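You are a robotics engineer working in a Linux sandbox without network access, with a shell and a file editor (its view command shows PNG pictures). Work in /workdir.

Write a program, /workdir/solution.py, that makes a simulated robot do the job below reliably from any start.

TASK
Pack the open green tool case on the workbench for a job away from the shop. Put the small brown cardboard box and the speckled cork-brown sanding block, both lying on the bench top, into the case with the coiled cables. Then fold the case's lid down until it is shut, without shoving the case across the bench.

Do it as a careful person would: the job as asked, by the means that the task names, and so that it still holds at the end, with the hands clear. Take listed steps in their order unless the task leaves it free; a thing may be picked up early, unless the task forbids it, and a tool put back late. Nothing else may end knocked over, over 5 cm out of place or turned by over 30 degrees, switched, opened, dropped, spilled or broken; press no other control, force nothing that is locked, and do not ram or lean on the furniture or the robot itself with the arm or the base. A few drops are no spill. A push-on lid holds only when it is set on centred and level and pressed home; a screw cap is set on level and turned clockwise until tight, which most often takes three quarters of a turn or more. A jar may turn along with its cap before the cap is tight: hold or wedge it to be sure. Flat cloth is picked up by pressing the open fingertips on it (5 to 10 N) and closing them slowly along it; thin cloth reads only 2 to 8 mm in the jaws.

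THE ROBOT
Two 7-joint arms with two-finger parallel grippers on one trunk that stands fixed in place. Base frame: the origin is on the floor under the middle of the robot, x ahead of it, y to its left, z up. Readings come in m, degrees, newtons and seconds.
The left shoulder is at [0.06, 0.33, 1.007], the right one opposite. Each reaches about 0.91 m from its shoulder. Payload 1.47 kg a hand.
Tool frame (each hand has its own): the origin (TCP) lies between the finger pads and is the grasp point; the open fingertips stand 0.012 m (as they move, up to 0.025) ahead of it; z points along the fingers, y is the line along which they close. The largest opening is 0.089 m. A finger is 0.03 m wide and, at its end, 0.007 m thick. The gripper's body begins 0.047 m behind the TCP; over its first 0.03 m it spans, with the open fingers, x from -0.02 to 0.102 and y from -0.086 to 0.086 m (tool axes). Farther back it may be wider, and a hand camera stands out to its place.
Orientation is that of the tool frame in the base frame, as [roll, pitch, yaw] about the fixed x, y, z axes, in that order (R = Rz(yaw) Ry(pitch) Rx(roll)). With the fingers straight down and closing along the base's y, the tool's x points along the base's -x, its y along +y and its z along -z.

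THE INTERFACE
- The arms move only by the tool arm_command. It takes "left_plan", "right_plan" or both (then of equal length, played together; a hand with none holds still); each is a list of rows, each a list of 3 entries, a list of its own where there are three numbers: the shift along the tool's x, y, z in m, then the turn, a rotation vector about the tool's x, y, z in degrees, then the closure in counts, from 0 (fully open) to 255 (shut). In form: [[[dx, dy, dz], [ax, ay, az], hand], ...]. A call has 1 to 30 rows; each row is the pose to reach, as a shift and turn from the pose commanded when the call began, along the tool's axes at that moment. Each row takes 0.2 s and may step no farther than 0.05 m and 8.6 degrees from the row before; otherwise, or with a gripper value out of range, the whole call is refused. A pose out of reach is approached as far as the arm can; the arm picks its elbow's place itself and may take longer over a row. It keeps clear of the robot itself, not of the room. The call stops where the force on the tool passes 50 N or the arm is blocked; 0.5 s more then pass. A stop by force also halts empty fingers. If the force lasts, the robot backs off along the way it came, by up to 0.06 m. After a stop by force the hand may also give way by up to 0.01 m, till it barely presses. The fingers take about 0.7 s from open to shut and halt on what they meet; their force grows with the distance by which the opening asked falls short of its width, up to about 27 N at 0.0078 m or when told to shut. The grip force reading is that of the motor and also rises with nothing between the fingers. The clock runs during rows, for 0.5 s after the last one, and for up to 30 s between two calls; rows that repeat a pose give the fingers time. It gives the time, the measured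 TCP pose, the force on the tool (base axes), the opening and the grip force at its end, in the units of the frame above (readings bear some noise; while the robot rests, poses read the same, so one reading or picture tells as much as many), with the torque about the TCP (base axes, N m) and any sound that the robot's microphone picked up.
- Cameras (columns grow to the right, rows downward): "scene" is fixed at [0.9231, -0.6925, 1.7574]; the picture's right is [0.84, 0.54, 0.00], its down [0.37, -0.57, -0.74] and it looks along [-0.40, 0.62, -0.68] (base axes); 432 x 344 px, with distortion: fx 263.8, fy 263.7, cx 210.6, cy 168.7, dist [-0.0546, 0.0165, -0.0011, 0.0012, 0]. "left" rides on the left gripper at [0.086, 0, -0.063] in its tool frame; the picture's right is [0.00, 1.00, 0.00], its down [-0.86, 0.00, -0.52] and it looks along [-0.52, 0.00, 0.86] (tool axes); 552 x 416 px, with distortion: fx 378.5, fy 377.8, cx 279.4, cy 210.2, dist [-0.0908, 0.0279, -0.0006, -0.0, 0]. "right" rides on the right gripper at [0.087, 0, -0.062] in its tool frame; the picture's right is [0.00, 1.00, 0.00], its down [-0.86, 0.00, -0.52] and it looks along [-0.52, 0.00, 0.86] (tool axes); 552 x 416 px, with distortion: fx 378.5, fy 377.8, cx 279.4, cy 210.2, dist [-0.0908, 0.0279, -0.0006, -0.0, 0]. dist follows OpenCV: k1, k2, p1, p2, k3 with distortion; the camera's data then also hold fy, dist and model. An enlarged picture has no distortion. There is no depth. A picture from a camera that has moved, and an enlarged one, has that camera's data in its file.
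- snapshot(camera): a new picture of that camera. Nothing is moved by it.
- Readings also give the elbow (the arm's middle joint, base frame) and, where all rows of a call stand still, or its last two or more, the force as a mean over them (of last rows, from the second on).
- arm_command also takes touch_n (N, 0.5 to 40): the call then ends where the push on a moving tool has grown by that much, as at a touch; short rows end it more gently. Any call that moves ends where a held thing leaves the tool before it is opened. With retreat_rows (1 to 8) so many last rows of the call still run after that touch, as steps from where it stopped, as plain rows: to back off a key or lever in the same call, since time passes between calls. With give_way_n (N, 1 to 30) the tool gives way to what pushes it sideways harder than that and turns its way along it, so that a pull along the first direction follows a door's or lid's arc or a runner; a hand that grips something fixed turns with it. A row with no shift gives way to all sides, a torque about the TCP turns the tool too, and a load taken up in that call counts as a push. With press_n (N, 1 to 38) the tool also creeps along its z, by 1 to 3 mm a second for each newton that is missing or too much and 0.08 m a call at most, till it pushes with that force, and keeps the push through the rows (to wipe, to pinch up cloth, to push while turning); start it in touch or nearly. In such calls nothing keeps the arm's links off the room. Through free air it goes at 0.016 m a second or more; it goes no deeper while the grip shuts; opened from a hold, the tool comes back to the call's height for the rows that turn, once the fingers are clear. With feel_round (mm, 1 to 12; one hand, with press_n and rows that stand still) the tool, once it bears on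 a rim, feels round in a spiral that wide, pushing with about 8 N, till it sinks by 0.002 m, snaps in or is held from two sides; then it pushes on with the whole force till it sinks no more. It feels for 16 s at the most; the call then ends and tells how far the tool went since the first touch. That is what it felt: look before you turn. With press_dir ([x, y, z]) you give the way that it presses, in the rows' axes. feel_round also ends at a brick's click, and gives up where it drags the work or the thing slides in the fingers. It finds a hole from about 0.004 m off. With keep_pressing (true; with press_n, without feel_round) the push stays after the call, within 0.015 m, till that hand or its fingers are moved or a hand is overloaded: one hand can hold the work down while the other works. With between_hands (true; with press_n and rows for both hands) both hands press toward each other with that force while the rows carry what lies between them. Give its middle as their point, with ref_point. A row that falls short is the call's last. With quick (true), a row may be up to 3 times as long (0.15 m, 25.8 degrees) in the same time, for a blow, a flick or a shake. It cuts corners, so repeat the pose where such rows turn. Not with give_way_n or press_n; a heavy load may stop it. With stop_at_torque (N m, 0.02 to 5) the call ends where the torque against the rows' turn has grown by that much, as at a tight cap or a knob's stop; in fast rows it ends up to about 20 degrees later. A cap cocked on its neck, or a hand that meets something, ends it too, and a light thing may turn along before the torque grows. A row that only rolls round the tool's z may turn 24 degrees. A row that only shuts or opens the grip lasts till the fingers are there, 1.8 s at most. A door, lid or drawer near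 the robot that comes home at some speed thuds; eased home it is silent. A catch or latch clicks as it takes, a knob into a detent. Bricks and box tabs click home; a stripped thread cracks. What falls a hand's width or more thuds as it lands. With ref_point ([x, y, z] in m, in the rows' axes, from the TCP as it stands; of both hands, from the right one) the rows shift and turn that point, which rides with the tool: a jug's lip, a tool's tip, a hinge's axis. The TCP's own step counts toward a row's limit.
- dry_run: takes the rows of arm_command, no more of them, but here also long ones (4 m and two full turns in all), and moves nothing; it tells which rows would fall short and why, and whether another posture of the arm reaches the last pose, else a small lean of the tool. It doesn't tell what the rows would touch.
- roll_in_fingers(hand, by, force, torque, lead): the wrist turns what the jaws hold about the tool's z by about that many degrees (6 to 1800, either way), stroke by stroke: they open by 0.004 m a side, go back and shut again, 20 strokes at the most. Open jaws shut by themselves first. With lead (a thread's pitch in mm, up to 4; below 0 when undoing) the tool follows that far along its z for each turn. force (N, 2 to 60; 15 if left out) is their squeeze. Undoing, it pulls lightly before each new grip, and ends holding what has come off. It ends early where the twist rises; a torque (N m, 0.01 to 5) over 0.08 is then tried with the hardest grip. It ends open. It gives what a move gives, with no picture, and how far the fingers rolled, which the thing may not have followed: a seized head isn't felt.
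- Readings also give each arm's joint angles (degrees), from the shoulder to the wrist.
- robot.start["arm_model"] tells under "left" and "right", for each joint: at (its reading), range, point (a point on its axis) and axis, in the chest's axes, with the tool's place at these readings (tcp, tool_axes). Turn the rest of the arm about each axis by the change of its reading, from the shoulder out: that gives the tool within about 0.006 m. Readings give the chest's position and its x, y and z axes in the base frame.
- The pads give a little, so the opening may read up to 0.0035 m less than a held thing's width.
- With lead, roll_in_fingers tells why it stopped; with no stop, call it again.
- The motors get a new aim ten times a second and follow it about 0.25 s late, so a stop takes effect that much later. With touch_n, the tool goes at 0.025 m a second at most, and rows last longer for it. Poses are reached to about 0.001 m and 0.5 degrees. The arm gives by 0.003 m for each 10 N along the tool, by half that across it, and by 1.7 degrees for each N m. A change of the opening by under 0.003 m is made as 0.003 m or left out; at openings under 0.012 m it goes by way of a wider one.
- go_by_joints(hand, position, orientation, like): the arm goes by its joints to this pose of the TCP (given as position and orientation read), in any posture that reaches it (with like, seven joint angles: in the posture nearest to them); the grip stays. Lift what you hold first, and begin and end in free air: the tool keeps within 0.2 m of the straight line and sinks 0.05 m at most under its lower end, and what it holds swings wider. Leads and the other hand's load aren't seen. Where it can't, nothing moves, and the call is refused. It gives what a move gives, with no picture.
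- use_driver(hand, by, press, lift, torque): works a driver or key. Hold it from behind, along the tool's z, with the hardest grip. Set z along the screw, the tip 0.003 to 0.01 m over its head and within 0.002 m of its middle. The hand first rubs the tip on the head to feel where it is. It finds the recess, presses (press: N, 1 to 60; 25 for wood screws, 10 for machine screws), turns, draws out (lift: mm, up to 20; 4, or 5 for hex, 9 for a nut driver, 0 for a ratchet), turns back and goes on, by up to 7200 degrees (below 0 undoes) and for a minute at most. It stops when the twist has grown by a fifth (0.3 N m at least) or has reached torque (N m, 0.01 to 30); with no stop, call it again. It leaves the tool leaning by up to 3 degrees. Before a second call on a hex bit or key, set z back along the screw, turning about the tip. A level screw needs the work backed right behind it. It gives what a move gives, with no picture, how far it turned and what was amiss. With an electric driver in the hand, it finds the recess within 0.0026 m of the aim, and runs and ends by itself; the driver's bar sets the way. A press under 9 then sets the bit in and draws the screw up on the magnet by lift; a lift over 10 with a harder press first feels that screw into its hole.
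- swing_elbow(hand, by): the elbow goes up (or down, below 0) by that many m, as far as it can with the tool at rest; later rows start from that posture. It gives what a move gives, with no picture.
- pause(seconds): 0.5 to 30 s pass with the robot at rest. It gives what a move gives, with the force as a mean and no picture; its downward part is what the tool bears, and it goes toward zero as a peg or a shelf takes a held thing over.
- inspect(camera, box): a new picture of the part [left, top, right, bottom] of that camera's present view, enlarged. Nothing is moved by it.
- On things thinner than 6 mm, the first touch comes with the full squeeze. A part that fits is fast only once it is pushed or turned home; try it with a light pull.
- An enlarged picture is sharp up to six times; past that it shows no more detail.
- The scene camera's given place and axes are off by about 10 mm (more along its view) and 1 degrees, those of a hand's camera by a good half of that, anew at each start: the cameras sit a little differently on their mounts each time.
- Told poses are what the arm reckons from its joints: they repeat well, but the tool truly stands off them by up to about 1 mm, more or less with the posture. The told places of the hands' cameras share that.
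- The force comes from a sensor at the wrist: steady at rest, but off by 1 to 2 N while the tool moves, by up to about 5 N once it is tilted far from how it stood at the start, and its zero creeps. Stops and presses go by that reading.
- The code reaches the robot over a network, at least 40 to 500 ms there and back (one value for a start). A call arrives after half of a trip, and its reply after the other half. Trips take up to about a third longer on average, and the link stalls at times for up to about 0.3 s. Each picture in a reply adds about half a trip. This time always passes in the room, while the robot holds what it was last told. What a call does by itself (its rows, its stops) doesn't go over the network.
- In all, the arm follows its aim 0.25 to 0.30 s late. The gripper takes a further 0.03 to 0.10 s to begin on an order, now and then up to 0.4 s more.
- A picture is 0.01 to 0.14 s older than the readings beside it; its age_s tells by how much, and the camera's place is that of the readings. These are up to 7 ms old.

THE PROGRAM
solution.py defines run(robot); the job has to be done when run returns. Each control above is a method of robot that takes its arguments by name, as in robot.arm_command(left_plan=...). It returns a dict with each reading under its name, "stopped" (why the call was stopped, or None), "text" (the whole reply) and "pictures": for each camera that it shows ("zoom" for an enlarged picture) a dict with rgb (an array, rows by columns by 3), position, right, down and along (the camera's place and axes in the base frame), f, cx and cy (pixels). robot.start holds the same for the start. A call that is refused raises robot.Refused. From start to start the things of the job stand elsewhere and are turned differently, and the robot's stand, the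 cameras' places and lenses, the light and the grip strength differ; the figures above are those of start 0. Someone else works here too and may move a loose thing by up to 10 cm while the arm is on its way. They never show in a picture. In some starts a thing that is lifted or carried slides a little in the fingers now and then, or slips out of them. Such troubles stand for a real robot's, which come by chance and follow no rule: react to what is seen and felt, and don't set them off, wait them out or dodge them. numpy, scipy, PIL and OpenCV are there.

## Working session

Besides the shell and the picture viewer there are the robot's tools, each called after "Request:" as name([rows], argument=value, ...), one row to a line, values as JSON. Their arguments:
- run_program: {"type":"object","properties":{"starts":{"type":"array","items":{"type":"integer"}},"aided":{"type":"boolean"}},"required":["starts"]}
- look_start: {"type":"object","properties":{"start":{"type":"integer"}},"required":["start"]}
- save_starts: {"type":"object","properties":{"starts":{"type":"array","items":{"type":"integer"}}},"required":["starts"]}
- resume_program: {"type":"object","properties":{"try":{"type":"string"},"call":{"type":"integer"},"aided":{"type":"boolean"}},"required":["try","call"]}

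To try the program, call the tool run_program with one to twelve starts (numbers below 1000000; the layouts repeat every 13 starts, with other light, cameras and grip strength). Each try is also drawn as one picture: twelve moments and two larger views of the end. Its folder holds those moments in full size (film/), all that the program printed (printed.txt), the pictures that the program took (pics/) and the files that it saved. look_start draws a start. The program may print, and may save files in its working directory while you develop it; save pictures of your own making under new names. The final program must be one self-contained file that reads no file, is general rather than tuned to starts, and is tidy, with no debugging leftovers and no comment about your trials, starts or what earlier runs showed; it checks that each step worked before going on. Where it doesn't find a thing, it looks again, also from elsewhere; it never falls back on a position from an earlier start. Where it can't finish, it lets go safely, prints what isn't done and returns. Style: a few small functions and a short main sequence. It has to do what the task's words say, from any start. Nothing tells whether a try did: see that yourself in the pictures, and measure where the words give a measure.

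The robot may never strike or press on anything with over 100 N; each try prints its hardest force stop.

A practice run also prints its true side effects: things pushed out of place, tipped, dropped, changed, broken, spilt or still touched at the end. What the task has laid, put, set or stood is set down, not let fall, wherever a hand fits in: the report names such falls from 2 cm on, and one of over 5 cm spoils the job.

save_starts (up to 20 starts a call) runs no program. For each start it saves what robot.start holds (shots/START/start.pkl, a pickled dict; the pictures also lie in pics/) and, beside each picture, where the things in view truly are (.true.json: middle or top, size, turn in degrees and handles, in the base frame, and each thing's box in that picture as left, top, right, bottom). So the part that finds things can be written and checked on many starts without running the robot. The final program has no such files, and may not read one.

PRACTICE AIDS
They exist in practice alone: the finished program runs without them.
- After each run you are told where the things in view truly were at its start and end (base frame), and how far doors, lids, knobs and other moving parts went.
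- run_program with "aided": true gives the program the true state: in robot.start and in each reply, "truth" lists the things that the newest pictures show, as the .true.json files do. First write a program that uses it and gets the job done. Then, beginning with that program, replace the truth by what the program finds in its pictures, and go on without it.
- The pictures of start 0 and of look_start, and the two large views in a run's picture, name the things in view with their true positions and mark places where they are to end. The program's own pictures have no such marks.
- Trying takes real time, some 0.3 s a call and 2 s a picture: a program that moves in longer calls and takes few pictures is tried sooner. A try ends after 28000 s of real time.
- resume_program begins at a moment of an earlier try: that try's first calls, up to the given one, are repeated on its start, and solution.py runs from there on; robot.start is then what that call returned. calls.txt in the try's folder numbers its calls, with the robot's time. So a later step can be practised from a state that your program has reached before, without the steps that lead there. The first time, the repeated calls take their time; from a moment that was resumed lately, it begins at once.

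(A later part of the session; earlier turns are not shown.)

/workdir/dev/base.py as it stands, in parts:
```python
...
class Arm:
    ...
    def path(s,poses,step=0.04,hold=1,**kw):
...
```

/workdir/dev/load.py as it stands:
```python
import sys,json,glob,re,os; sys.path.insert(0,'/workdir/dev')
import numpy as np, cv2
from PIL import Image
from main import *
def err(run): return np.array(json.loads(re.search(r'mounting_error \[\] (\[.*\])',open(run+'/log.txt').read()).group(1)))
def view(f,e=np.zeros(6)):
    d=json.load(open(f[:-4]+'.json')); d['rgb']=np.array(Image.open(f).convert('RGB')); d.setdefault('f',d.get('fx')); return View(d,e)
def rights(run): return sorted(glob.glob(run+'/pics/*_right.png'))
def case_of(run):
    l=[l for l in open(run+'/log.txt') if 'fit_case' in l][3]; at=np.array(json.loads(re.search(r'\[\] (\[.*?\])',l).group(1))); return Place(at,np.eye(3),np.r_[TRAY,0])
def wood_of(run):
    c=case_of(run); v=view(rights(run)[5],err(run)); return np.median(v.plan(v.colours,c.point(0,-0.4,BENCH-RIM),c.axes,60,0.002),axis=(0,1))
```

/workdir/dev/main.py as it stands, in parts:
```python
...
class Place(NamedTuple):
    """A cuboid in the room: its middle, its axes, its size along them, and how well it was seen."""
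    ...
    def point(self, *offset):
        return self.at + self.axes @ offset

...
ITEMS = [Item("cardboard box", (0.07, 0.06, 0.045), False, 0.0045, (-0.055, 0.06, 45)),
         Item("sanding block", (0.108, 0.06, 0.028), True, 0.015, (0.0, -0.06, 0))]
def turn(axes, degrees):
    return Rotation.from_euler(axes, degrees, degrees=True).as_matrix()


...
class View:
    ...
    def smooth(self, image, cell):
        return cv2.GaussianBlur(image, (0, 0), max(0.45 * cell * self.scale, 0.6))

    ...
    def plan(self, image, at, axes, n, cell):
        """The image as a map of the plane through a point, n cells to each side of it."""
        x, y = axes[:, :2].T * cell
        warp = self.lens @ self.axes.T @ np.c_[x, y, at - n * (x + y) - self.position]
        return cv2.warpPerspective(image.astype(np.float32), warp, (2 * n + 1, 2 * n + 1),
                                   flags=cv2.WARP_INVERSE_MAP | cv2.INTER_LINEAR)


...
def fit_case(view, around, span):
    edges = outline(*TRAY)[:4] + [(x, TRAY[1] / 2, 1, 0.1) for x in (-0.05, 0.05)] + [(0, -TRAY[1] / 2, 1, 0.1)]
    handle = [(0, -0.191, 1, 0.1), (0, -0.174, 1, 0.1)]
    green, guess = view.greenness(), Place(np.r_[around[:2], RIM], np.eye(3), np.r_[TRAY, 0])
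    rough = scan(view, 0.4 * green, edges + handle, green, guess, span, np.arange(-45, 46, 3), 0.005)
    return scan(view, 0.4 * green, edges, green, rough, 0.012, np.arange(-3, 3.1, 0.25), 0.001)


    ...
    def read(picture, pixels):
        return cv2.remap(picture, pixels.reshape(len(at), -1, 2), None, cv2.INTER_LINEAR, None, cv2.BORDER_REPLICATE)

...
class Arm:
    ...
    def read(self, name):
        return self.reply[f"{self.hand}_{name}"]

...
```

View /tmp/a.png

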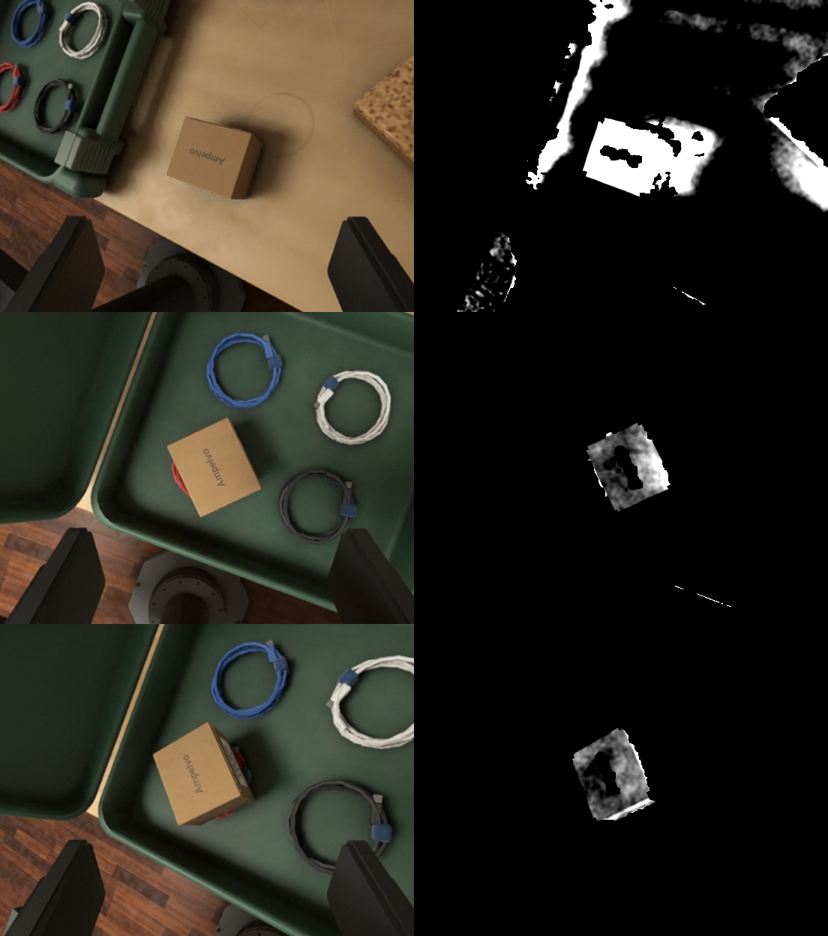

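```bash
cd /workdir && cat > dev/col.py <<'E'
import sys; sys.path.insert(0,'/workdir/dev')
from load import *
def parse(l):
    m=re.search(r"\] (\[.*?\]) h(-?\d+) z(\[.*?\]) (\[.*?\]) s([\d.]+)",l); return Place(np.array(json.loads(m[1])),turn('z',float(m[2])),np.array(json.loads(m[4]))/1000,float(m[5])),json.loads(m[3])
def located(run):
    """(item, place, above picture, aslant picture) for each successful locate"""
    L=open(run+'/log.txt').read().splitlines(); R=rights(run); k=6; out=[]
    # count pictures in order: fit_case(after first three), sightings, the aslant look, find_top, low look
    seen=0; prev=''
    for l in L:
        t=l.split()[0]
        if t=='fit_case':
            seen+=1
            if seen>3: k+=1
        elif t=='sightings': k+=1
        elif t=='fit_item' and prev!='fit_item': k+=1
        elif t in('shows_print','lid_covers'): k+=1
        elif t=='locate':
            p,z=parse(l); out.append((ITEMS['block' in l],p,z,R[k-1],R[k]))
        prev=t
    return out
if __name__=='__main__':
  for run in sorted(glob.glob('/workdir/runs/02[0-9]_*'))+sorted(glob.glob('/workdir/runs/01[59]_*')):
    e=err(run); w=wood_of(run); res={'bench':[],'case':[]}; ring=[]
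    for item,p,z,a,b in located(run):
        if item.speckled or z[2]<0.99: continue
        for f in (a,b):
            v=view(f,e); c=v.smooth(v.colours,0.003)-w
            top=v.plan(c,p.point(0,0,p.size[2]/2),p.axes,12,0.002).reshape(-1,3)
            res['case' if p.at[2]>0.895 else 'bench'].append(np.median(top,0))
    f=lambda r:'n%d b %5.2f..%5.2f r %6.3f..%.3f y %6.3f..%.3f'%(len(r),*np.c_[np.min(r,0),np.max(r,0)].ravel()) if r else ''
    print(run[14:].ljust(12),w.round(2),'|',f(res['bench']),'|',f(res['case']))
E
python dev/col.py
```

```text
020_start26  [5.06 0.25 0.36] | n4 b -0.24..-0.16 r  0.046..0.048 y  0.022..0.025 | n4 b -0.10.. 0.11 r  0.024..0.026 y  0.017..0.028
020_start27  [4.9  0.21 0.36] | n6 b -0.18..-0.13 r  0.038..0.041 y  0.013..0.017 | 
020_start28  [5.11 0.17 0.3 ] | n4 b -0.09..-0.07 r  0.034..0.035 y  0.020..0.021 | n4 b  0.04.. 0.13 r  0.018..0.020 y -0.003..0.009
020_start29  [5.03 0.18 0.3 ] | n6 b -0.23..-0.11 r  0.037..0.041 y  0.021..0.023 | n4 b -0.03.. 0.06 r  0.019..0.021 y  0.007..0.011
020_start30  [4.9  0.23 0.35] | n4 b -0.13..-0.09 r  0.041..0.042 y  0.020..0.022 | n4 b -0.08.. 0.07 r  0.023..0.026 y  0.015..0.023
020_start31  [4.91 0.15 0.3 ] | n4 b -0.19..-0.06 r  0.048..0.050 y  0.016..0.018 | n4 b  0.04.. 0.15 r  0.019..0.029 y  0.012..0.014
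020_start32  [4.7  0.2  0.34] | n4 b -0.25..-0.16 r  0.044..0.045 y  0.021..0.024 | n4 b -0.02.. 0.10 r  0.017..0.017 y  0.006..0.010
020_start33  [5.08 0.2  0.35] | n6 b -0.27..-0.22 r  0.049..0.050 y  0.020..0.021 | n2 b -0.09.. 0.03 r  0.024..0.030 y  0.013..0.016
020_start34  [4.95 0.17 0.32] | n4 b -0.24..-0.20 r  0.044..0.045 y  0.019..0.021 | n4 b -0.01.. 0.16 r  0.018..0.021 y  0.012..0.020
020_start35  [5.13 0.23 0.35] | n6 b -0.42..-0.29 r  0.051..0.054 y  0.019..0.022 | n4 b -0.26..-0.01 r  0.024..0.031 y  0.016..0.023
020_start36  [4.96 0.22 0.34] | n4 b -0.18..-0.13 r  0.041..0.042 y  0.027..0.030 | n4 b  0.04.. 0.14 r  0.027..0.028 y  0.016..0.026
020_start37  [4.95 0.24 0.35] | n6 b -0.22..-0.15 r  0.045..0.047 y  0.017..0.020 | n4 b -0.09.. 0.06 r  0.023..0.035 y  0.022..0.027
015_start0   [5.16 0.21 0.37] | n24 b -0.57..-0.17 r  0.038..0.071 y  0.025..0.045 | 
015_start2   [5.1  0.23 0.39] | n4 b -0.19..-0.15 r  0.034..0.034 y  0.027..0.029 | n4 b -0.08.. 0.03 r  0.022..0.025 y  0.004..0.017
015_start4   [5.06 0.21 0.38] | n4 b -0.23..-0.12 r  0.046..0.047 y  0.016..0.019 | n6 b -0.16.. 0.13 r  0.022..0.045 y  0.013..0.018
019_start0   [5.2  0.21 0.37] | n6 b -0.35..-0.24 r  0.045..0.049 y  0.025..0.027 | n4 b -0.13.. 0.05 r  0.022..0.025 y  0.006..0.021
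019_start11  [4.95 0.24 0.42] | n6 b -0.25..-0.15 r  0.046..0.050 y  0.016..0.019 | n4 b -0.11..-0.01 r  0.026..0.038 y  0.018..0.024
019_start2   [5.02 0.24 0.39] | n4 b -0.15..-0.07 r  0.034..0.035 y  0.026..0.028 | n4 b -0.02.. 0.14 r  0.023..0.026 y  0.005..0.020
019_start5   [5.05 0.2  0.35] | n6 b -0.37..-0.30 r  0.052..0.057 y  0.020..0.023 | n6 b -0.41..-0.04 r  0.019..0.055 y  0.017..0.023
019_start8   [5.17 0.21 0.3 ] | n4 b -0.36..-0.23 r  0.036..0.037 y  0.030..0.032 | n4 b -0.15..-0.02 r  0.019..0.021 y  0.004..0.015
019_start9   [5.05 0.23 0.33] | n6 b -0.32..-0.20 r  0.049..0.055 y  0.015..0.019 | n4 b -0.19.. 0.04 r  0.022..0.038 y  0.010..0.014
```

```bash
cd /workdir && cat dev/main.py
```

```text
"""Pack the cardboard box and the sanding block into the tool case, then fold its lid shut.

Lengths are in metres, angles in degrees. The right hand looks and packs, the left works the lid.
The case's own frame lies in the middle of its rim, with y pointing from the handle to the hinge.
"""
import contextlib
import itertools
from typing import NamedTuple

import cv2
import numpy as np
from scipy.optimize import least_squares
from scipy.spatial.transform import Rotation

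BENCH, COILS, RIM = 0.86, 0.883, 0.911      # heights of the bench top, the cables' top, the case's rim
CARRY = 0.945                               # and of a carried item's underside
TRAY, ROOM = (0.285, 0.32), (0.26, 0.295)   # the case's outside and inside
HINGE, LID_OPEN = (0, 0.16, 0.003), 105
KNOB = (-0.1275, -0.339, 0.045)             # the lid's corner knob, from the hinge with the lid shut
KNOB_WIDTH = 0.03
SHOULDER, REACH = np.array([0.06, -0.33, 1.007]), 0.625
MAX_OPENING, PLAY = 0.089, 0.016            # of the fingers, and their play around an item
LIKELY, SURE = 0.3, 0.5                     # scores of a sighting: worth a closer look, and good enough

# Where a hand waits: position, heading and lean. And the right arm's joints there.
PARKED = {"left": ((0.39, 0.61, 1.25), -50, 0), "right": ((0.48, -0.42, 1.22), 0, 25)}
EASY_POSTURE = [-5, -25, -5, 108, -3, 66, -8]

# What the hand keeps off, in the case's frame: middle and size.
SOLIDS = [((0, 0, -0.101), (2, 2, 0.1)),                                        # bench
          ((0, 0, -0.048), (*TRAY, 0.01)),                                      # floor of the case
          ((0, -0.171, -0.025), (0.285, 0.047, 0.054)),                         # front wall and handle
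          ((0, 0.154, -0.025), (0.285, 0.013, 0.054)),                          # back wall
          ((0, 0.24, 0.15), (0.285, 0.1, 0.4)),                                 # open lid
          ((0.24, -0.45, -0.025), (0.2, 0.5, 0.05)),                            # the bench's busy side
          *[((s * 0.136, 0, -0.025), (0.013, 0.32, 0.054)) for s in (-1, 1)],   # side walls
          *[((s * 0.092, -0.18, 0), (0.04, 0.04, 0.046)) for s in (-1, 1)]]     # latches

# Where to look from, in the case's frame: x, y, z, heading, and the camera's tilt away from the robot.
OVER_CASE = [(-0.06, -0.06, 0.28, 10, 0), (-0.06, -0.08, 0.26, 55, 3), (-0.09, -0.11, 0.28, -10, 6)]
OVER_BENCH = [(-0.07, -0.38, 0.31, 0, 0), (-0.06, -0.22, 0.26, 10, 0), (-0.04, -0.52, 0.28, -20, 8)]
TOUR = [(-0.13, -0.21, 0.24, 160, 25), (-0.06, -0.21, 0.26, 95, 25), (-0.03, -0.34, 0.29, 25, 25),
        (-0.04, -0.49, 0.29, -30, 10), OVER_BENCH[0], OVER_CASE[1]]

# The middles of a cube's faces and edges, its corners, and the 24 ways to lay it down.
GRID = np.array(list(itertools.product((-1.0, 0.0, 1.0), repeat=3)))
FACES, EDGES, CORNERS = (GRID[abs(GRID).sum(1) == n] for n in (1, 2, 3))
WAYS = Rotation.create_group("O").as_matrix().round()
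UP, FLIP = np.array([0.0, 0.0, 1.0]), np.diag([1.0, -1.0, -1.0])


class Item(NamedTuple):
    name: str
    size: tuple
    speckled: bool   # cork all over, or else plain card with print on its top
    squeeze: float   # how far under its width the fingers are told to shut: about 2.5 N a millimetre
    spot: tuple      # x, y and heading in the case, where the cables bear it level


class Place(NamedTuple):
    """A cuboid in the room: its middle, its axes, its size along them, and how well it was seen."""
    at: np.ndarray
    axes: np.ndarray
    size: np.ndarray
    score: float = 0.0

    def point(self, *offset):
        return self.at + self.axes @ offset

    def local(self, points):
        return (points - self.at) @ self.axes

    def corners(self):
        return self.at + CORNERS * self.size / 2 @ self.axes.T

    def renamed(self, way):
        """The same cuboid, with other faces called its top and front."""
        return self._replace(axes=self.axes @ way, size=self.size @ abs(way))

    def topped(self, direction):
        return self if self.axes[:, 2] @ direction > 0 else self.renamed(FLIP)

    def lifted(self, by):
        return self._replace(at=self.at + by * UP)


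class Bench(NamedTuple):
    """What is known of the bench: its colour, the last seen place of each thing, and the items laid in."""
    wood: np.ndarray
    places: dict
    laid: set

    @property
    def case(self):
        return self.places["case"]


class Unfinished(Exception):
    pass


ITEMS = [Item("cardboard box", (0.07, 0.06, 0.045), False, 0.0045, (-0.055, 0.06, 45)),
         Item("sanding block", (0.108, 0.06, 0.028), True, 0.015, (0.0, -0.06, 0))]


def turn(axes, degrees):
    return Rotation.from_euler(axes, degrees, degrees=True).as_matrix()


def facing(heading, lean=0):
    """Fingers down with the camera's side toward the heading, their tips leaning that way."""
    return turn("z", heading) @ FLIP @ turn("y", lean)


def spin(axes, others):
    return Rotation.from_matrix(axes.T @ others).as_rotvec()


def angle(axes, others):
    return np.degrees(np.linalg.norm(spin(axes, others)))


def near(pose, other, distance, degrees):
    return np.linalg.norm(pose[0] - other[0]) < distance and angle(pose[1], other[1]) < degrees


def level(case, x, y, heading, base, size):
    """An item's place if it lay level at that spot of the case's frame, its underside at that height."""
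    return Place(case.point(x, y, base + size[2] / 2 - RIM), case.axes @ turn("z", heading), size)


def within(case, points):
    return bool(np.all(abs(case.local(points)[..., :2]) < np.divide(ROOM, 2)))


# ---------------------------------------------------------------- seeing

class View:
    """An undistorted picture, with its camera's pose corrected by a mounting error."""

    def __init__(self, picture, error=np.zeros(6)):
        self.lens = np.array([[picture["f"], 0, picture["cx"]], [0, picture["fy"], picture["cy"]], [0, 0, 1]])
        self.rgb = cv2.undistort(np.ascontiguousarray(picture["rgb"]), self.lens, np.array(picture["dist"], float))
        r, g, b = cv2.split(np.log(self.rgb.astype(np.float32) + 8))
        self.colours = np.dstack([g, r - g, g - b])    # brightness, redness, yellowness
        self.vivid = self.colours * np.float32([1, 3, 2])
        self.told = np.array(picture["position"]), np.column_stack([picture[k] for k in ("right", "down", "along")])
        self.mount(error)
        self.scale = picture["f"] / max((COILS - self.position[2]) / self.axes[2, 2], 0.1)    # pixels a metre

    def mount(self, error):
        position, axes = self.told
        self.position, self.axes = position + axes @ error[:3], axes @ Rotation.from_rotvec(error[3:]).as_matrix()

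    def rays(self, pixels):
        rays = np.c_[pixels, np.ones(len(pixels))] @ np.linalg.inv(self.lens).T @ self.axes.T
        return rays / np.linalg.norm(rays, axis=1, keepdims=True)

    def project(self, points):
        seen = (points - self.position) @ self.axes @ self.lens.T
        return np.float32(seen[..., :2] / seen[..., 2:])

    def smooth(self, image, cell):
        return cv2.GaussianBlur(image, (0, 0), max(0.45 * cell * self.scale, 0.6))

    def greenness(self):
        return np.clip((0.08 - self.smooth(self.colours[..., 1], 0.002)) / 0.14, 0, 1)

    def material(self, item, wood):
        """Where the picture is a little redder than the bench, and as speckled or plain as the item."""
        _, red, yellow = cv2.split(self.smooth(self.colours, 0.003) - wood)
        brown = np.clip((red - 0.005) / 0.02, 0, 1) * (red < 0.15) * (yellow > -0.05) * (yellow < 0.2)
        contrast = cv2.cornerMinEigenVal(self.smooth(self.colours[..., 0], 0.0018), int(0.008 * self.scale) + 1)
        return np.float32(brown * ((contrast > (25 / self.scale) ** 2) == item.speckled))

    def plan(self, image, at, axes, n, cell):
        """The image as a map of the plane through a point, n cells to each side of it."""
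        x, y = axes[:, :2].T * cell
        warp = self.lens @ self.axes.T @ np.c_[x, y, at - n * (x + y) - self.position]
        return cv2.warpPerspective(image.astype(np.float32), warp, (2 * n + 1, 2 * n + 1),
                                   flags=cv2.WARP_INVERSE_MAP | cv2.INTER_LINEAR)


def mounting_error(views):
    """The shift and turn of a hand's camera that make the sight lines of matched features meet."""
    sift = cv2.SIFT_create(contrastThreshold=0.015, enable_precise_upscale=True)
    features = [sift.detectAndCompute(cv2.cvtColor(view.rgb, cv2.COLOR_RGB2GRAY), None) for view in views]
    pairs = []
    for (a, (keys_a, codes_a)), (b, (keys_b, codes_b)) in itertools.combinations(zip(views, features), 2):
        good = [m for m, n in cv2.BFMatcher().knnMatch(codes_a, codes_b, k=2) if m.distance < 0.7 * n.distance]
        if len(good) > 5:
            pairs.append((a, b, [keys_a[m.queryIdx].pt for m in good], [keys_b[m.trainIdx].pt for m in good]))

    def misses(error):
        for view in views:
            view.mount(error)
        found = [error / np.repeat([0.02, 0.04], 3)]
        for a, b, pixels_a, pixels_b in pairs:
            base, rays_b = b.position - a.position, b.rays(pixels_b)
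            normal_a, normal_b = np.cross(base, a.rays(pixels_a)), np.cross(base, rays_b)
            found.append(a.lens[0, 0] * np.sum(normal_a * rays_b, 1) / np.sqrt(np.sum(normal_a**2 + normal_b**2, 1)))
        return np.concatenate(found)

    error = np.zeros(6)
    for scale in (5, 1.5, 0.5):
        error = least_squares(misses, error, loss="cauchy", f_scale=scale, x_scale=0.01).x
    return error


def outline(length, width):
    """A rectangle's half sides, each as x, y, the axis that crosses it, and its length."""
    signs = list(itertools.product((-1, 1), repeat=2))
    return ([(s * length / 2, t * width / 4, 0, width / 2) for s, t in signs]
            + [(t * length / 4, s * width / 2, 1, length / 2) for s, t in signs])


def edge_map(colours, seen, across, cells):
    """Log score, at each cell of a map, of a sharp straight edge that many cells long."""
    long = int(0.45 * cells) * 2 + 1
    window = (long, 1) if across else (1, long)
    step = cv2.blur(cv2.Sobel(colours, -1, 1 - across, across, ksize=1), window)
    step = np.linalg.norm(np.atleast_3d(step), axis=2)
    step = np.maximum(step - np.minimum(np.roll(step, 3, 1 - across), np.roll(step, -3, 1 - across)), 0)
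    return np.log(np.where(cv2.blur(seen, window) > 0.7, (step + 0.005) / (step + 0.06), 0.25))


def scan(view, image, edges, material, guess, span, turns, cell):
    """The level face near a guess whose edges show best and that is of the material."""
    image = view.smooth(image, cell)
    inner = np.pad(np.ones(np.subtract(material.shape, 10)), 5)
    m = int(span / cell)
    n = m + int(0.7 * max(guess.size[:2]) / cell) + 5
    face = tuple(int(0.42 * side / cell) * 2 + 1 for side in guess.size[:2])
    best = guess._replace(score=-1)
    for axes in (guess.axes @ turn("z", degrees) for degrees in turns):
        plan, seen, filled = (view.plan(im, guess.at, axes, n, cell) for im in (image, inner, material * inner))
        seen = cv2.erode(seen, np.ones((3, 3)))
        maps = {kind: edge_map(plan, seen, kind[0], kind[1] / cell) for kind in {edge[2:] for edge in edges}}
        score = np.exp(np.mean([cv2.getRectSubPix(maps[across, length], (2 * m + 1,) * 2, (n + x / cell, n + y / cell))
                                for x, y, across, length in edges], axis=0))
        score *= (cv2.blur(filled, face) / np.maximum(cv2.blur(seen, face), 0.4))[n - m:n + m + 1, n - m:n + m + 1]
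        row, column = np.unravel_index(score.argmax(), score.shape)
        if score[row, column] > best.score:
            best = Place(guess.at + axes @ [column - m, row - m, 0] * cell, axes, guess.size, score[row, column])
    return best


def fit_case(view, around, span):
    edges = outline(*TRAY)[:4] + [(x, TRAY[1] / 2, 1, 0.1) for x in (-0.05, 0.05)] + [(0, -TRAY[1] / 2, 1, 0.1)]
    handle = [(0, -0.191, 1, 0.1), (0, -0.174, 1, 0.1)]
    green, guess = view.greenness(), Place(np.r_[around[:2], RIM], np.eye(3), np.r_[TRAY, 0])
    rough = scan(view, 0.4 * green, edges + handle, green, guess, span, np.arange(-45, 46, 3), 0.005)
    return scan(view, 0.4 * green, edges, green, rough, 0.012, np.arange(-3, 3.1, 0.25), 0.001)


def sightings(view, item, wood):
    """The item's likeliest level places in a view, one for each face that may be on top, best first."""
    found, material = [], view.material(item, wood)
    for way in np.eye(3), turn("x", 90).round(), turn("y", 90).round():
        size = item.size @ abs(way)
        height = view.position[2] - (BENCH + 0.005 + size[2])
        guess = Place(view.position - view.axes[:, 2] * height / view.axes[2, 2], np.eye(3), size)
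        face = scan(view, view.vivid, outline(*size[:2]), material, guess, 0.7 * height, range(0, 180, 5), 0.003)
        found.append(face.lifted(-size[2] / 2).renamed(way.T))
    return sorted(found, key=lambda place: -place.score)


def likeness(view, image, material, size, at, axes, slack):
    """For many poses of a cuboid, how well the faces in sight show their edges and material."""
    def drawn(points):
        return view.project(at[:, None] + (points.reshape(-1, 3) * size / 2) @ axes.transpose(0, 2, 1))

    def read(picture, pixels):
        return cv2.remap(picture, pixels.reshape(len(at), -1, 2), None, cv2.INTER_LINEAR, None, cv2.BORDER_REPLICATE)

    lines = drawn(EDGES[:, None] + (EDGES == 0)[:, None] * np.linspace(-0.85, 0.85, 8)[:, None]).reshape(-1, 12, 8, 2)
    across = (lines[:, :, -1:] - lines[:, :, :1])[..., ::-1] * np.float32([1, -1])
    across *= slack * view.scale / (np.linalg.norm(across, axis=-1, keepdims=True) + 0.001)
    bands = [read(image, lines + k * across).reshape(-1, 12, 2, 4, 3).mean(3) for k in (-3, -1, 1, 3)]
    before, step, after = np.linalg.norm(np.diff(bands, axis=0), axis=-1)
    step = np.maximum(step - np.minimum(before, after), 0)
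    edged = np.exp(np.log((step / (step + 0.08)).mean(-1) + 0.1) @ (EDGES @ FACES.T == 1) / 4)
    filled = read(material, drawn(FACES[:, None] + (FACES == 0)[:, None] * GRID * 0.7)).reshape(-1, 6, 27).mean(-1)
    eye = np.einsum("ni,nij->nj", view.position - at, axes)
    shown = np.maximum(eye @ FACES.T / (abs(FACES) @ size / 2) - 1, 1e-6)
    return np.average(edged, 1, shown ** 1.5) * np.average(0.1 + 0.9 * filled, 1, shown)


def settled(place):
    """The place made level if it nearly is, and no lower than the bench."""
    top = max(FACES @ place.axes.T, key=lambda normal: normal[2])
    if top[2] > 0.98:
        place = place._replace(axes=Rotation.from_rotvec(np.cross(top, UP)).as_matrix() @ place.axes)
    return place.lifted(max(BENCH - place.corners()[:, 2].min(), 0))


def fit_item(views, item, wood, guesses, spread):
    """The pose that suits all the views best, by a search that narrows down from around the guesses."""
    random, size = np.random.default_rng(0), guesses[0].size
< truncated lines 301-338 >
... self.camera_error, self.view = np.zeros(6), None

    def read(self, name):
        return self.reply[f"{self.hand}_{name}"]

    @property
    def pose(self):
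        return np.array(self.read("position")), turn("xyz", self.read("orientation"))

    def rows(self, poses):
        (p0, R0), closure = self.pose, round(255 * (1 - self.opening / MAX_OPENING))
        return {f"{self.hand}_plan": [[((p - p0) @ R0).tolist(), np.degrees(spin(R0, R)).tolist(), closure]
                                      for p, R in poses]}

    def reaches(self, poses):
        try:
            return "every row is in reach" in self.robot.dry_run(**self.rows(poses))["text"]
        except self.robot.Refused:
            return False

    def move(self, *poses, step=0.035, **options):
        """Go through the poses in straight lines; tells whether the last one was reached."""
        path = [self.pose]
        for p, R in poses:
            p0, R0 = path[-1]
            n = int(max(np.linalg.norm(p - p0) / step, angle(R0, R) / 6)) + 1
            path += [(p0 + (p - p0) * k / n, R0 @ Rotation.from_rotvec(spin(R0, R) * k / n).as_matrix())
                     for k in range(1, n + 1)]
        for first in range(1, len(path), 29):
            part = path[first:first + 29]
            self.reply = self.robot.arm_command(**self.rows(part + part[-1:]), **options)
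            if self.reply["stopped"] or not near(self.pose, part[-1], 0.01, 2.5):
                return False
        return True

    def grip(self, width, squeeze):
        """Shut the fingers on something that wide; tells whether it is there."""
        self.gripped, self.opening = width, width - squeeze
        self.move(self.pose)
        return self.holds()

    def holds(self):
        return -0.006 < self.read("width") - self.gripped < 0.012 and self.read("grip_force") > 3

    def let_go(self):
        """Open just clear of what was gripped and draw back along the fingers, then up."""
        if self.gripped:
            self.opening = min(max(self.gripped, self.read("width")) + PLAY, MAX_OPENING)
            self.gripped = 0.0
            self.move(self.pose)
        p, R = self.pose
        self.move((p - 0.05 * R[:, 2], R), (p - 0.05 * R[:, 2] + 0.04 * UP, R), step=0.02)

    def park(self):
        """Go clear of the bench and, if the elbow has strayed, bring it back over the arm."""
        self.opening = MAX_OPENING
        self.move((np.array(PARKED[self.hand][0]), facing(*PARKED[self.hand][1:])))
        if self.hand == "right" and abs(self.read("joint angles")[2]) > 40:
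            with contextlib.suppress(self.robot.Refused):
                self.reply = self.robot.go_by_joints(hand=self.hand, position=self.read("position"),
                                                     orientation=self.read("orientation"), like=EASY_POSTURE)

    def look(self):
        self.view = View(self.robot.snapshot(camera=self.hand)["pictures"][self.hand], self.camera_error)
        return self.view

    def look_from(self, case, lookout):
        *offset, heading, tilt = lookout
        self.opening = MAX_OPENING
        self.move((case.point(*offset), case.axes @ turn("y", -tilt) @ facing(heading, 31)))
        return self.look()

    def look_at(self, case, point, side=(0, 0, 0)):
        """Look at a point from close above it, or swung over to a side by that many radians."""
        point = case.point(*np.clip(case.local(point), (-0.14, -0.66, -0.02), (0.12, 0.07, 0.02)))
        R = Rotation.from_rotvec(np.cross(UP, side)).as_matrix() @ facing(20, 31)
        self.opening = MAX_OPENING
        self.move((point - R @ (-0.054, 0, 0.169), R))
        return self.look()


def hand_at(place, lean, back=0.0):
    """The hand's pose that grips a place across its y, or so far behind that along the fingers."""
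    R = place.axes @ facing(0, lean)
    return place.point(0, 0, 0.015) - back * R[:, 2], R


def approach(held, lean):
    return [hand_at(held.lifted(0.06), lean, 0.055), hand_at(held, lean, 0.055), hand_at(held, lean)]


def route(case, held, lean, target):
    """The hand's way from lifting an item to over its target, crossing the wall with the fingers' line along it."""
    places = [held, target]
    if within(case, target.at) and not within(case, held.at):
        places[1:1] = [level(case, 0, y, 90, BENCH, held.size) for y in (max(case.local(held.at)[1], -0.27), -0.1)]
    return [hand_at(place.lifted(max(CARRY - place.corners()[:, 2].min(), 0.04)), lean) for place in places]


def overreach(p, R):
    """How much farther than it easily can the right arm has to stretch for a pose."""
    wrist = p - 0.246 * R[:, 2] - SHOULDER
    along = wrist @ R[:, 2]
    return max(np.hypot(along, np.linalg.norm(wrist - along * R[:, 2]) - 0.076) - REACH, 0)


def crowding(place, lean, solids):
    """How much closer than it should the hand comes to something when it grips at a place."""
    p, R = hand_at(place, lean)
    half = (place.size[1] + PLAY) / 2
    fingers = [(x, side * (half + y), z) for x in (-0.015, 0, 0.015) for side in (-1, 1)
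               for y, z in ((0, 0.02), (0.007, 0.02), (0.012, 0), (0.025, -0.025))]
    body = list(itertools.product(np.linspace(-0.02, 0.11, 7), np.linspace(-0.086, 0.086, 9), [-0.043]))
    points = p + np.r_[fingers, body, CORNERS * (0.04, 0.04, 0.05) - (0, 0, 0.15)] @ R.T
    return max(0.003 - min(np.max(abs(solid.local(points)) - solid.size / 2, axis=1).min() for solid in solids), 0)


def spots(bench, item):
    """Where the item may be laid, as x, y, heading and height: in the case, or on a free patch of the bench."""
    others = [bench.case.local(bench.places[other].at)[:2] for other in ITEMS if other != item]
    free = next((-0.03, y) for y in np.arange(-0.35, -0.7, -0.02)
                if all(np.linalg.norm(other - (-0.03, y)) > 0.15 for other in others))
    return [(*item.spot, COILS)] + [(*free, heading, BENCH) for heading in (-45, 45, 135)]


def grips(bench, item, failed):
    """Each way to hold the item and lay it down, with its cost. Only an upright item goes into the case."""
    case = bench.case
    solids = [Place(case.point(*at), case.axes, np.array(size)) for at, size in SOLIDS]
    solids += [bench.places[other] for other in ITEMS if other != item]
    for way, lean in itertools.product(WAYS, range(-25, 70, 5)):
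        held = bench.places[item].renamed(way)
        pose = hand_at(held, lean)
        if held.size[1] + PLAY > MAX_OPENING or pose[1][2, 2] > -0.35:
            continue
        twist = angle(pose[1], facing(45, 20))
        cost = twist + 10 * max(twist - 95, 0) + 2 * abs(lean - 20) + abs(way[:, 1]) @ (60, 0, 60)
        cost += 80000 * crowding(held, lean, solids) + 300 * sum(near(pose, other, 0.015, 22) for other in failed)
        for spot in spots(bench, item)[0 if way[2, 2] == 1 and lean < 40 else 1:]:
            target = level(case, *spot, held.size)
            risk = 80000 * crowding(target, lean, solids)
            risk += 10000 * max(overreach(*pose) for pose in route(case, held, lean, target))
            top = target.axes @ way[2]      # best up, and next best toward the arm, which can right it from there
            yield cost + risk + top @ (150, 150, -600) - 150 * within(case, target.at), held, lean, target


def choose_grip(arm, bench, item, failed):
    """The cheapest grip that the arm can carry through."""
    for _, held, lean, target in sorted(grips(bench, item, failed), key=lambda grip: grip[0])[:40]:
        if arm.reaches(approach(held, lean) + route(bench.case, held, lean, target) + approach(target, lean)[::-1]):
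            return held, lean, target
    raise Unfinished(f"I can't get hold of the {item.name}")


# ---------------------------------------------------------------- the job

def survey(arm, laid):
    """Look the bench over, set the hand's camera right, and find the case and the items."""
    first = {camera: View(picture) for camera, picture in arm.robot.start["pictures"].items()}
    case = max((fit_case(view, (0.65, 0.0), 0.4) for view in first.values()), key=lambda place: place.score)
    views = [arm.look_from(case, lookout) for lookout in TOUR]
    arm.camera_error = mounting_error(views + [first[arm.hand]])
    view = views[TOUR.index(OVER_BENCH[0])]
    wood = np.median(view.plan(view.colours, case.point(0, -0.4, BENCH - RIM), case.axes, 60, 0.002), axis=(0, 1))
    bench = Bench(wood, {"case": case}, laid)
    find_case(arm, bench)
    for item in ITEMS:
        locate(arm, bench, item)
    return bench


def find_case(arm, bench):
    """Note the open case's exact place, as seen from right above it."""
    for lookout in OVER_CASE * 2:
        seen = fit_case(arm.look_from(bench.case, lookout), bench.case.at, 0.2)
        overhead = np.linalg.norm(seen.at - bench.case.at) < 0.05
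        if seen.score > 0.25:
            bench.places["case"] = seen
        if seen.score > 0.4 and overhead:
            return
    raise Unfinished("I can't make out the open case")


def leads(arm, bench, item):
    """Points where the item may lie: its last known place, then what shows from each lookout."""
    if item in bench.places:
        yield bench.places[item].at
    for lookout in (OVER_BENCH + OVER_CASE) * 2:
        best = sightings(arm.look_from(bench.case, lookout), item, bench.wood)[0]
        if best.score > LIKELY:
            yield best.at


def locate(arm, bench, item):
    """Note the item's place, as seen from above and from the side."""
    for lead in leads(arm, bench, item):
        above = arm.look_at(bench.case, lead)
        guesses = sightings(above, item, bench.wood)
        if guesses[0].score > LIKELY:
            aslant = arm.look_at(bench.case, guesses[0].at, (0, -0.42, 0))
            place = find_item([above, aslant], item, bench.wood, guesses)
            if place.score > SURE:
                bench.places[item] = place
                return place
    raise Unfinished(f"I can't find the {item.name}")


def find_top(arm, bench, item):
    """Note which way up the box has fallen, from where its print is."""
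    place = bench.places[item].topped((-0.1, -0.3, 1))
    view = arm.look_at(bench.case, place.at, 0.55 * place.axes[:, 2])
    bench.places[item] = place if shows_print(view, place) else place.renamed(FLIP)


def take(arm, bench, item, held, lean):
    """Come down on the item, looking once more on the way, and grip it; tells whether it is held."""
    high, low, home = approach(held, lean)
    arm.opening, before = held.size[1] + PLAY, arm.view
    if not (arm.move(high) and arm.move(low, touch_n=5)):
        return False
    seen = fit_item([before, arm.look()], item, bench.wood, [held], 0.15)
    if seen.score < 0.42 or np.linalg.norm(seen.at - held.at) > 0.012:
        return False
    arm.move(home, touch_n=5)
    return near(arm.pose, home, 0.01, 5) and arm.grip(held.size[1], item.squeeze)


def set_down(arm, place, lean):
    """Lower the held item till it is borne; tells whether it was still in the fingers then."""
    if arm.holds() and arm.move(hand_at(place.lifted(0.03), lean), step=0.02):
        arm.move(hand_at(place.lifted(-0.02), lean), step=0.004, touch_n=3)
    return arm.holds()


def carry(arm, case, held, lean, target):
    """Bring the held item to the target, or else put it back; tells whether it was set down there."""
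    path = route(case, held, lean, target)
    if arm.move(*path, step=0.025):
        return set_down(arm, target, lean)
    if arm.holds() and arm.move(path[0], step=0.025):
        set_down(arm, held, lean)
    return False


def stowed(case, place):
    return within(case, place.corners()) and place.corners()[:, 2].max() < CARRY


def pack(arm, bench, item):
    """Keep at the item until it has been set down in the case and is seen lying upright there."""
    failed = []
    for attempt in range(10):
        place = locate(arm, bench, item)
        if item in bench.laid and stowed(bench.case, place) and place.axes[2, 2] > 0.96:
            return
        bench.laid.discard(item)
        if attempt and not item.speckled:
            find_top(arm, bench, item)
        held, lean, target = choose_grip(arm, bench, item, failed)
        taken = take(arm, bench, item, held, lean)
        if taken and carry(arm, bench.case, held, lean, target):
            if within(bench.case, target.at):
                bench.laid.add(item)
        elif arm.holds() or not taken:
            failed.append(hand_at(held, lean))
        bench.places[item] = target._replace(at=np.r_[arm.pose[0][:2], target.at[2]])
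        arm.let_go()
        if item not in bench.laid:
            arm.park()
            find_case(arm, bench)
    if not stowed(bench.case, locate(arm, bench, item)):
        raise Unfinished(f"I can't get the {item.name} into the case")
    bench.laid.add(item)


def at_knob(case, opened, back=0.0):
    """The pose that pinches the knob of the lid open by that angle, or so far behind that along the fingers."""
    lid = case.axes @ turn("x", -opened)
    R = lid @ facing(-90, 10)
    return case.point(*HINGE) + lid @ KNOB - back * R[:, 2], R


def fold_lid(arm, case, opened):
    """Pinch the lid's knob, lead it round the hinge and ease it home; tells whether it came all the way."""
    arm.opening = 2 * KNOB_WIDTH
    if arm.move(at_knob(case, opened, 0.065)):
        arm.move(at_knob(case, opened), touch_n=4)
        if arm.grip(KNOB_WIDTH, 0.01) and arm.move(*[at_knob(case, by) for by in range(opened - 3, 3, -3)]):
            arm.move(at_knob(case, -0.8), step=0.003, touch_n=4)
    home = arm.holds() and arm.pose[0][2] < at_knob(case, 0.8)[0][2]
    arm.let_go()
    arm.park()
    return home


def lid_covers(arm, case):
    view = arm.look_from(case, OVER_CASE[0])
    return view.plan(view.greenness(), case.point(0, 0, 0.04), case.axes, 50, 0.002).mean() > 0.9


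def shut_lid(left, right, bench):
    """Keep at the lid until it has been felt to come home and is seen to cover the case."""
    covered = False
    for _ in range(3):
        if not covered:
            find_case(right, bench)
        right.park()
        home = fold_lid(left, bench.case, 0 if covered else LID_OPEN)
        covered = lid_covers(right, bench.case)
        if home and covered:
            return
    raise Unfinished("I can't get the lid all the way down")


def run(robot):
    left, right, laid = Arm(robot, "left"), Arm(robot, "right"), set()
    try:
        left.park()
        bench = survey(right, laid)
        for _ in range(2):      # the second round checks that all still lies as it was laid
            find_case(right, bench)
            for item in ITEMS:
                pack(right, bench, item)
        shut_lid(left, right, bench)
        print("Both things are in the case and its lid is shut.")
    except Unfinished as reason:
        to_do = [f"pack the {item.name}" for item in ITEMS if item not in laid] + ["shut the lid"]
        print(f"{reason}. Not done: {', '.join(to_do)}.")
    right.park()
```

```bash
cd /workdir && cat dev/debug_tail.py && cat dev/load.py && cat dev/col.py && cat dev/stats.py && ls runs | tail -15
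```

```text
# ---- debug wrappers
_LOG = []
def _log(*a): _LOG.append(' '.join(str(x) for x in a))
def _fmt(p): return None if p is None else '%s h%.0f z%s %s s%.2f' % (np.round(p.at, 3).tolist(), np.degrees(np.arctan2(-p.axes[0, 1], p.axes[1, 1])), np.round(p.axes[:, 2], 2).tolist(), np.round(np.array(p.size) * 1000).astype(int).tolist(), p.score)
_move = Arm.move
def _m(self, *poses, **o):
    ok = _move(self, *poses, **o); r = self.reply; h = self.hand; poses = poses or [self.pose]
    _log('%.1f' % r['t'], h, np.round(poses[-1][0], 3).tolist(), 'dz %.4f err %.4f' % (self.pose[0][2] - poses[-1][0][2], np.linalg.norm(self.pose[0] - poses[-1][0])), 'ang %.1f' % angle(self.pose[1], poses[-1][1]), ok, str(r['stopped'])[:70], [int(a) for a in r[h + '_joint angles']], 'elb', np.round(r[h + '_elbow'], 2).tolist(), r[h + '_contact_force'], r[h + '_width'], r[h + '_grip_force'], r.get('heard', ''))
    return ok
Arm.move = _m
_reaches = Arm.reaches
def _r(self, poses):
    ok = _reaches(self, poses); _log('    DRY', ok); return ok
Arm.reaches = _r
def _wrapf(name, fmt):
    f = globals()[name]
    def g(*a, **k):
        r = f(*a, **k); _log('   ', name, [x.name for x in a if isinstance(x, Item)], fmt(r)); return r
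    globals()[name] = g
for _n in ('fit_case', 'fit_item', 'locate'): _wrapf(_n, _fmt)
_wrapf('sightings', lambda g: _fmt(g[0]))
_wrapf('choose_grip', lambda r: '%s lean %d -> %s' % (_fmt(r[0]), r[1], np.round(r[2].at, 3).tolist()))
_wrapf('mounting_error', lambda e: e.round(5).tolist())
for _n in ('fold_lid', 'lid_covers', 'take', 'carry', 'shows_print'): _wrapf(_n, str)
_run = run
def run(robot):
    try: _run(robot)
    finally: open('log.txt', 'w').write('\n'.join(_LOG) + '\n')
import sys,json,glob,re,os; sys.path.insert(0,'/workdir/dev')
import numpy as np, cv2
from PIL import Image
from main import *
def err(run): return np.array(json.loads(re.search(r'mounting_error \[\] (\[.*\])',open(run+'/log.txt').read()).group(1)))
def view(f,e=np.zeros(6)):
    d=json.load(open(f[:-4]+'.json')); d['rgb']=np.array(Image.open(f).convert('RGB')); d.setdefault('f',d.get('fx')); return View(d,e)
def rights(run): return sorted(glob.glob(run+'/pics/*_right.png'))
def case_of(run):
    l=[l for l in open(run+'/log.txt') if 'fit_case' in l][3]; at=np.array(json.loads(re.search(r'\[\] (\[.*?\])',l).group(1))); return Place(at,np.eye(3),np.r_[TRAY,0])
def wood_of(run):
    c=case_of(run); v=view(rights(run)[5],err(run)); return np.median(v.plan(v.colours,c.point(0,-0.4,BENCH-RIM),c.axes,60,0.002),axis=(0,1))
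import sys; sys.path.insert(0,'/workdir/dev')
from load import *
def parse(l):
    m=re.search(r"\] (\[.*?\]) h(-?\d+) z(\[.*?\]) (\[.*?\]) s([\d.]+)",l); return Place(np.array(json.loads(m[1])),turn('z',float(m[2])),np.array(json.loads(m[4]))/1000,float(m[5])),json.loads(m[3])
def located(run):
    """(item, place, above picture, aslant picture) for each successful locate"""
    L=open(run+'/log.txt').read().splitlines(); R=rights(run); k=6; out=[]
    # count pictures in order: fit_case(after first three), sightings, the aslant look, find_top, low look
    seen=0; prev=''
    for l in L:
        t=l.split()[0]
        if t=='fit_case':
            seen+=1
            if seen>3: k+=1
        elif t=='sightings': k+=1
        elif t=='fit_item' and prev!='fit_item': k+=1
        elif t in('shows_print','lid_covers'): k+=1
        elif t=='locate':
            p,z=parse(l); out.append((ITEMS['block' in l],p,z,R[k-1],R[k]))
        prev=t
    return out
if __name__=='__main__':
  for run in sorted(glob.glob('/workdir/runs/02[0-9]_*'))+sorted(glob.glob('/workdir/runs/01[59]_*')):
    e=err(run); w=wood_of(run); res={'bench':[],'case':[]}; ring=[]
    for item,p,z,a,b in located(run):
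        if item.speckled or z[2]<0.99: continue
        for f in (a,b):
            v=view(f,e); c=v.smooth(v.colours,0.003)-w
            top=v.plan(c,p.point(0,0,p.size[2]/2),p.axes,12,0.002).reshape(-1,3)
            res['case' if p.at[2]>0.895 else 'bench'].append(np.median(top,0))
    f=lambda r:'n%d b %5.2f..%5.2f r %6.3f..%.3f y %6.3f..%.3f'%(len(r),*np.c_[np.min(r,0),np.max(r,0)].ravel()) if r else ''
    print(run[14:].ljust(12),w.round(2),'|',f(res['bench']),'|',f(res['case']))
import sys,re
for d in sys.argv[1:]:
    L=open(d+'/log.txt').read().splitlines()
    sc=lambda pat:[float(l.rsplit('s',1)[1]) for l in L if re.search(pat,l)]
    rng=lambda v:'%.2f-%.2f'%(min(v),max(v)) if v else '-'
    low=[float(l.rsplit('s',1)[1]) for a,l in zip(L,L[1:]) if 'fit_item' in l and 'fit_item' not in a and 'sightings' not in a and re.search(r' 0\.0(76|86)\d* ',a)]
    ev=[]
    for l in L:
        if 'left the tool' in l: ev.append('slip')
        elif re.search(r'take.*False',l): ev.append('take!')
        elif 'DRY False' in l: ev.append('dry!')
        elif 'False None' in l: ev.append('short')
        elif re.search(r'fold_lid.*False|lid_covers.*False|shows_print.*False',l): ev.append(l.split()[0]+'!')
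        elif re.search('thud|crack',l): ev.append(l.split()[-1])
        elif ' False ' in l and 'changed by as' not in l and 'left the tool' not in l: ev.append('STOP')
    grips=[l.split()[-1] for a,l in zip(L[1:],L) if re.search(r'take.*True',a)]
    print(d[5:],'box',rng(sc(r"locate.*box")),'blk',rng(sc(r"locate.*block")),'low',[round(x,2) for x in low],'case',rng(sc('fit_case')[3:]),'first',max(sc('fit_case')[:3]),'grip',grips,ev)
019_start5
019_start8
019_start9
020_start26
020_start27
020_start28
020_start29
020_start30
020_start31
020_start32
020_start33
020_start34
020_start35
020_start36
020_start37
```

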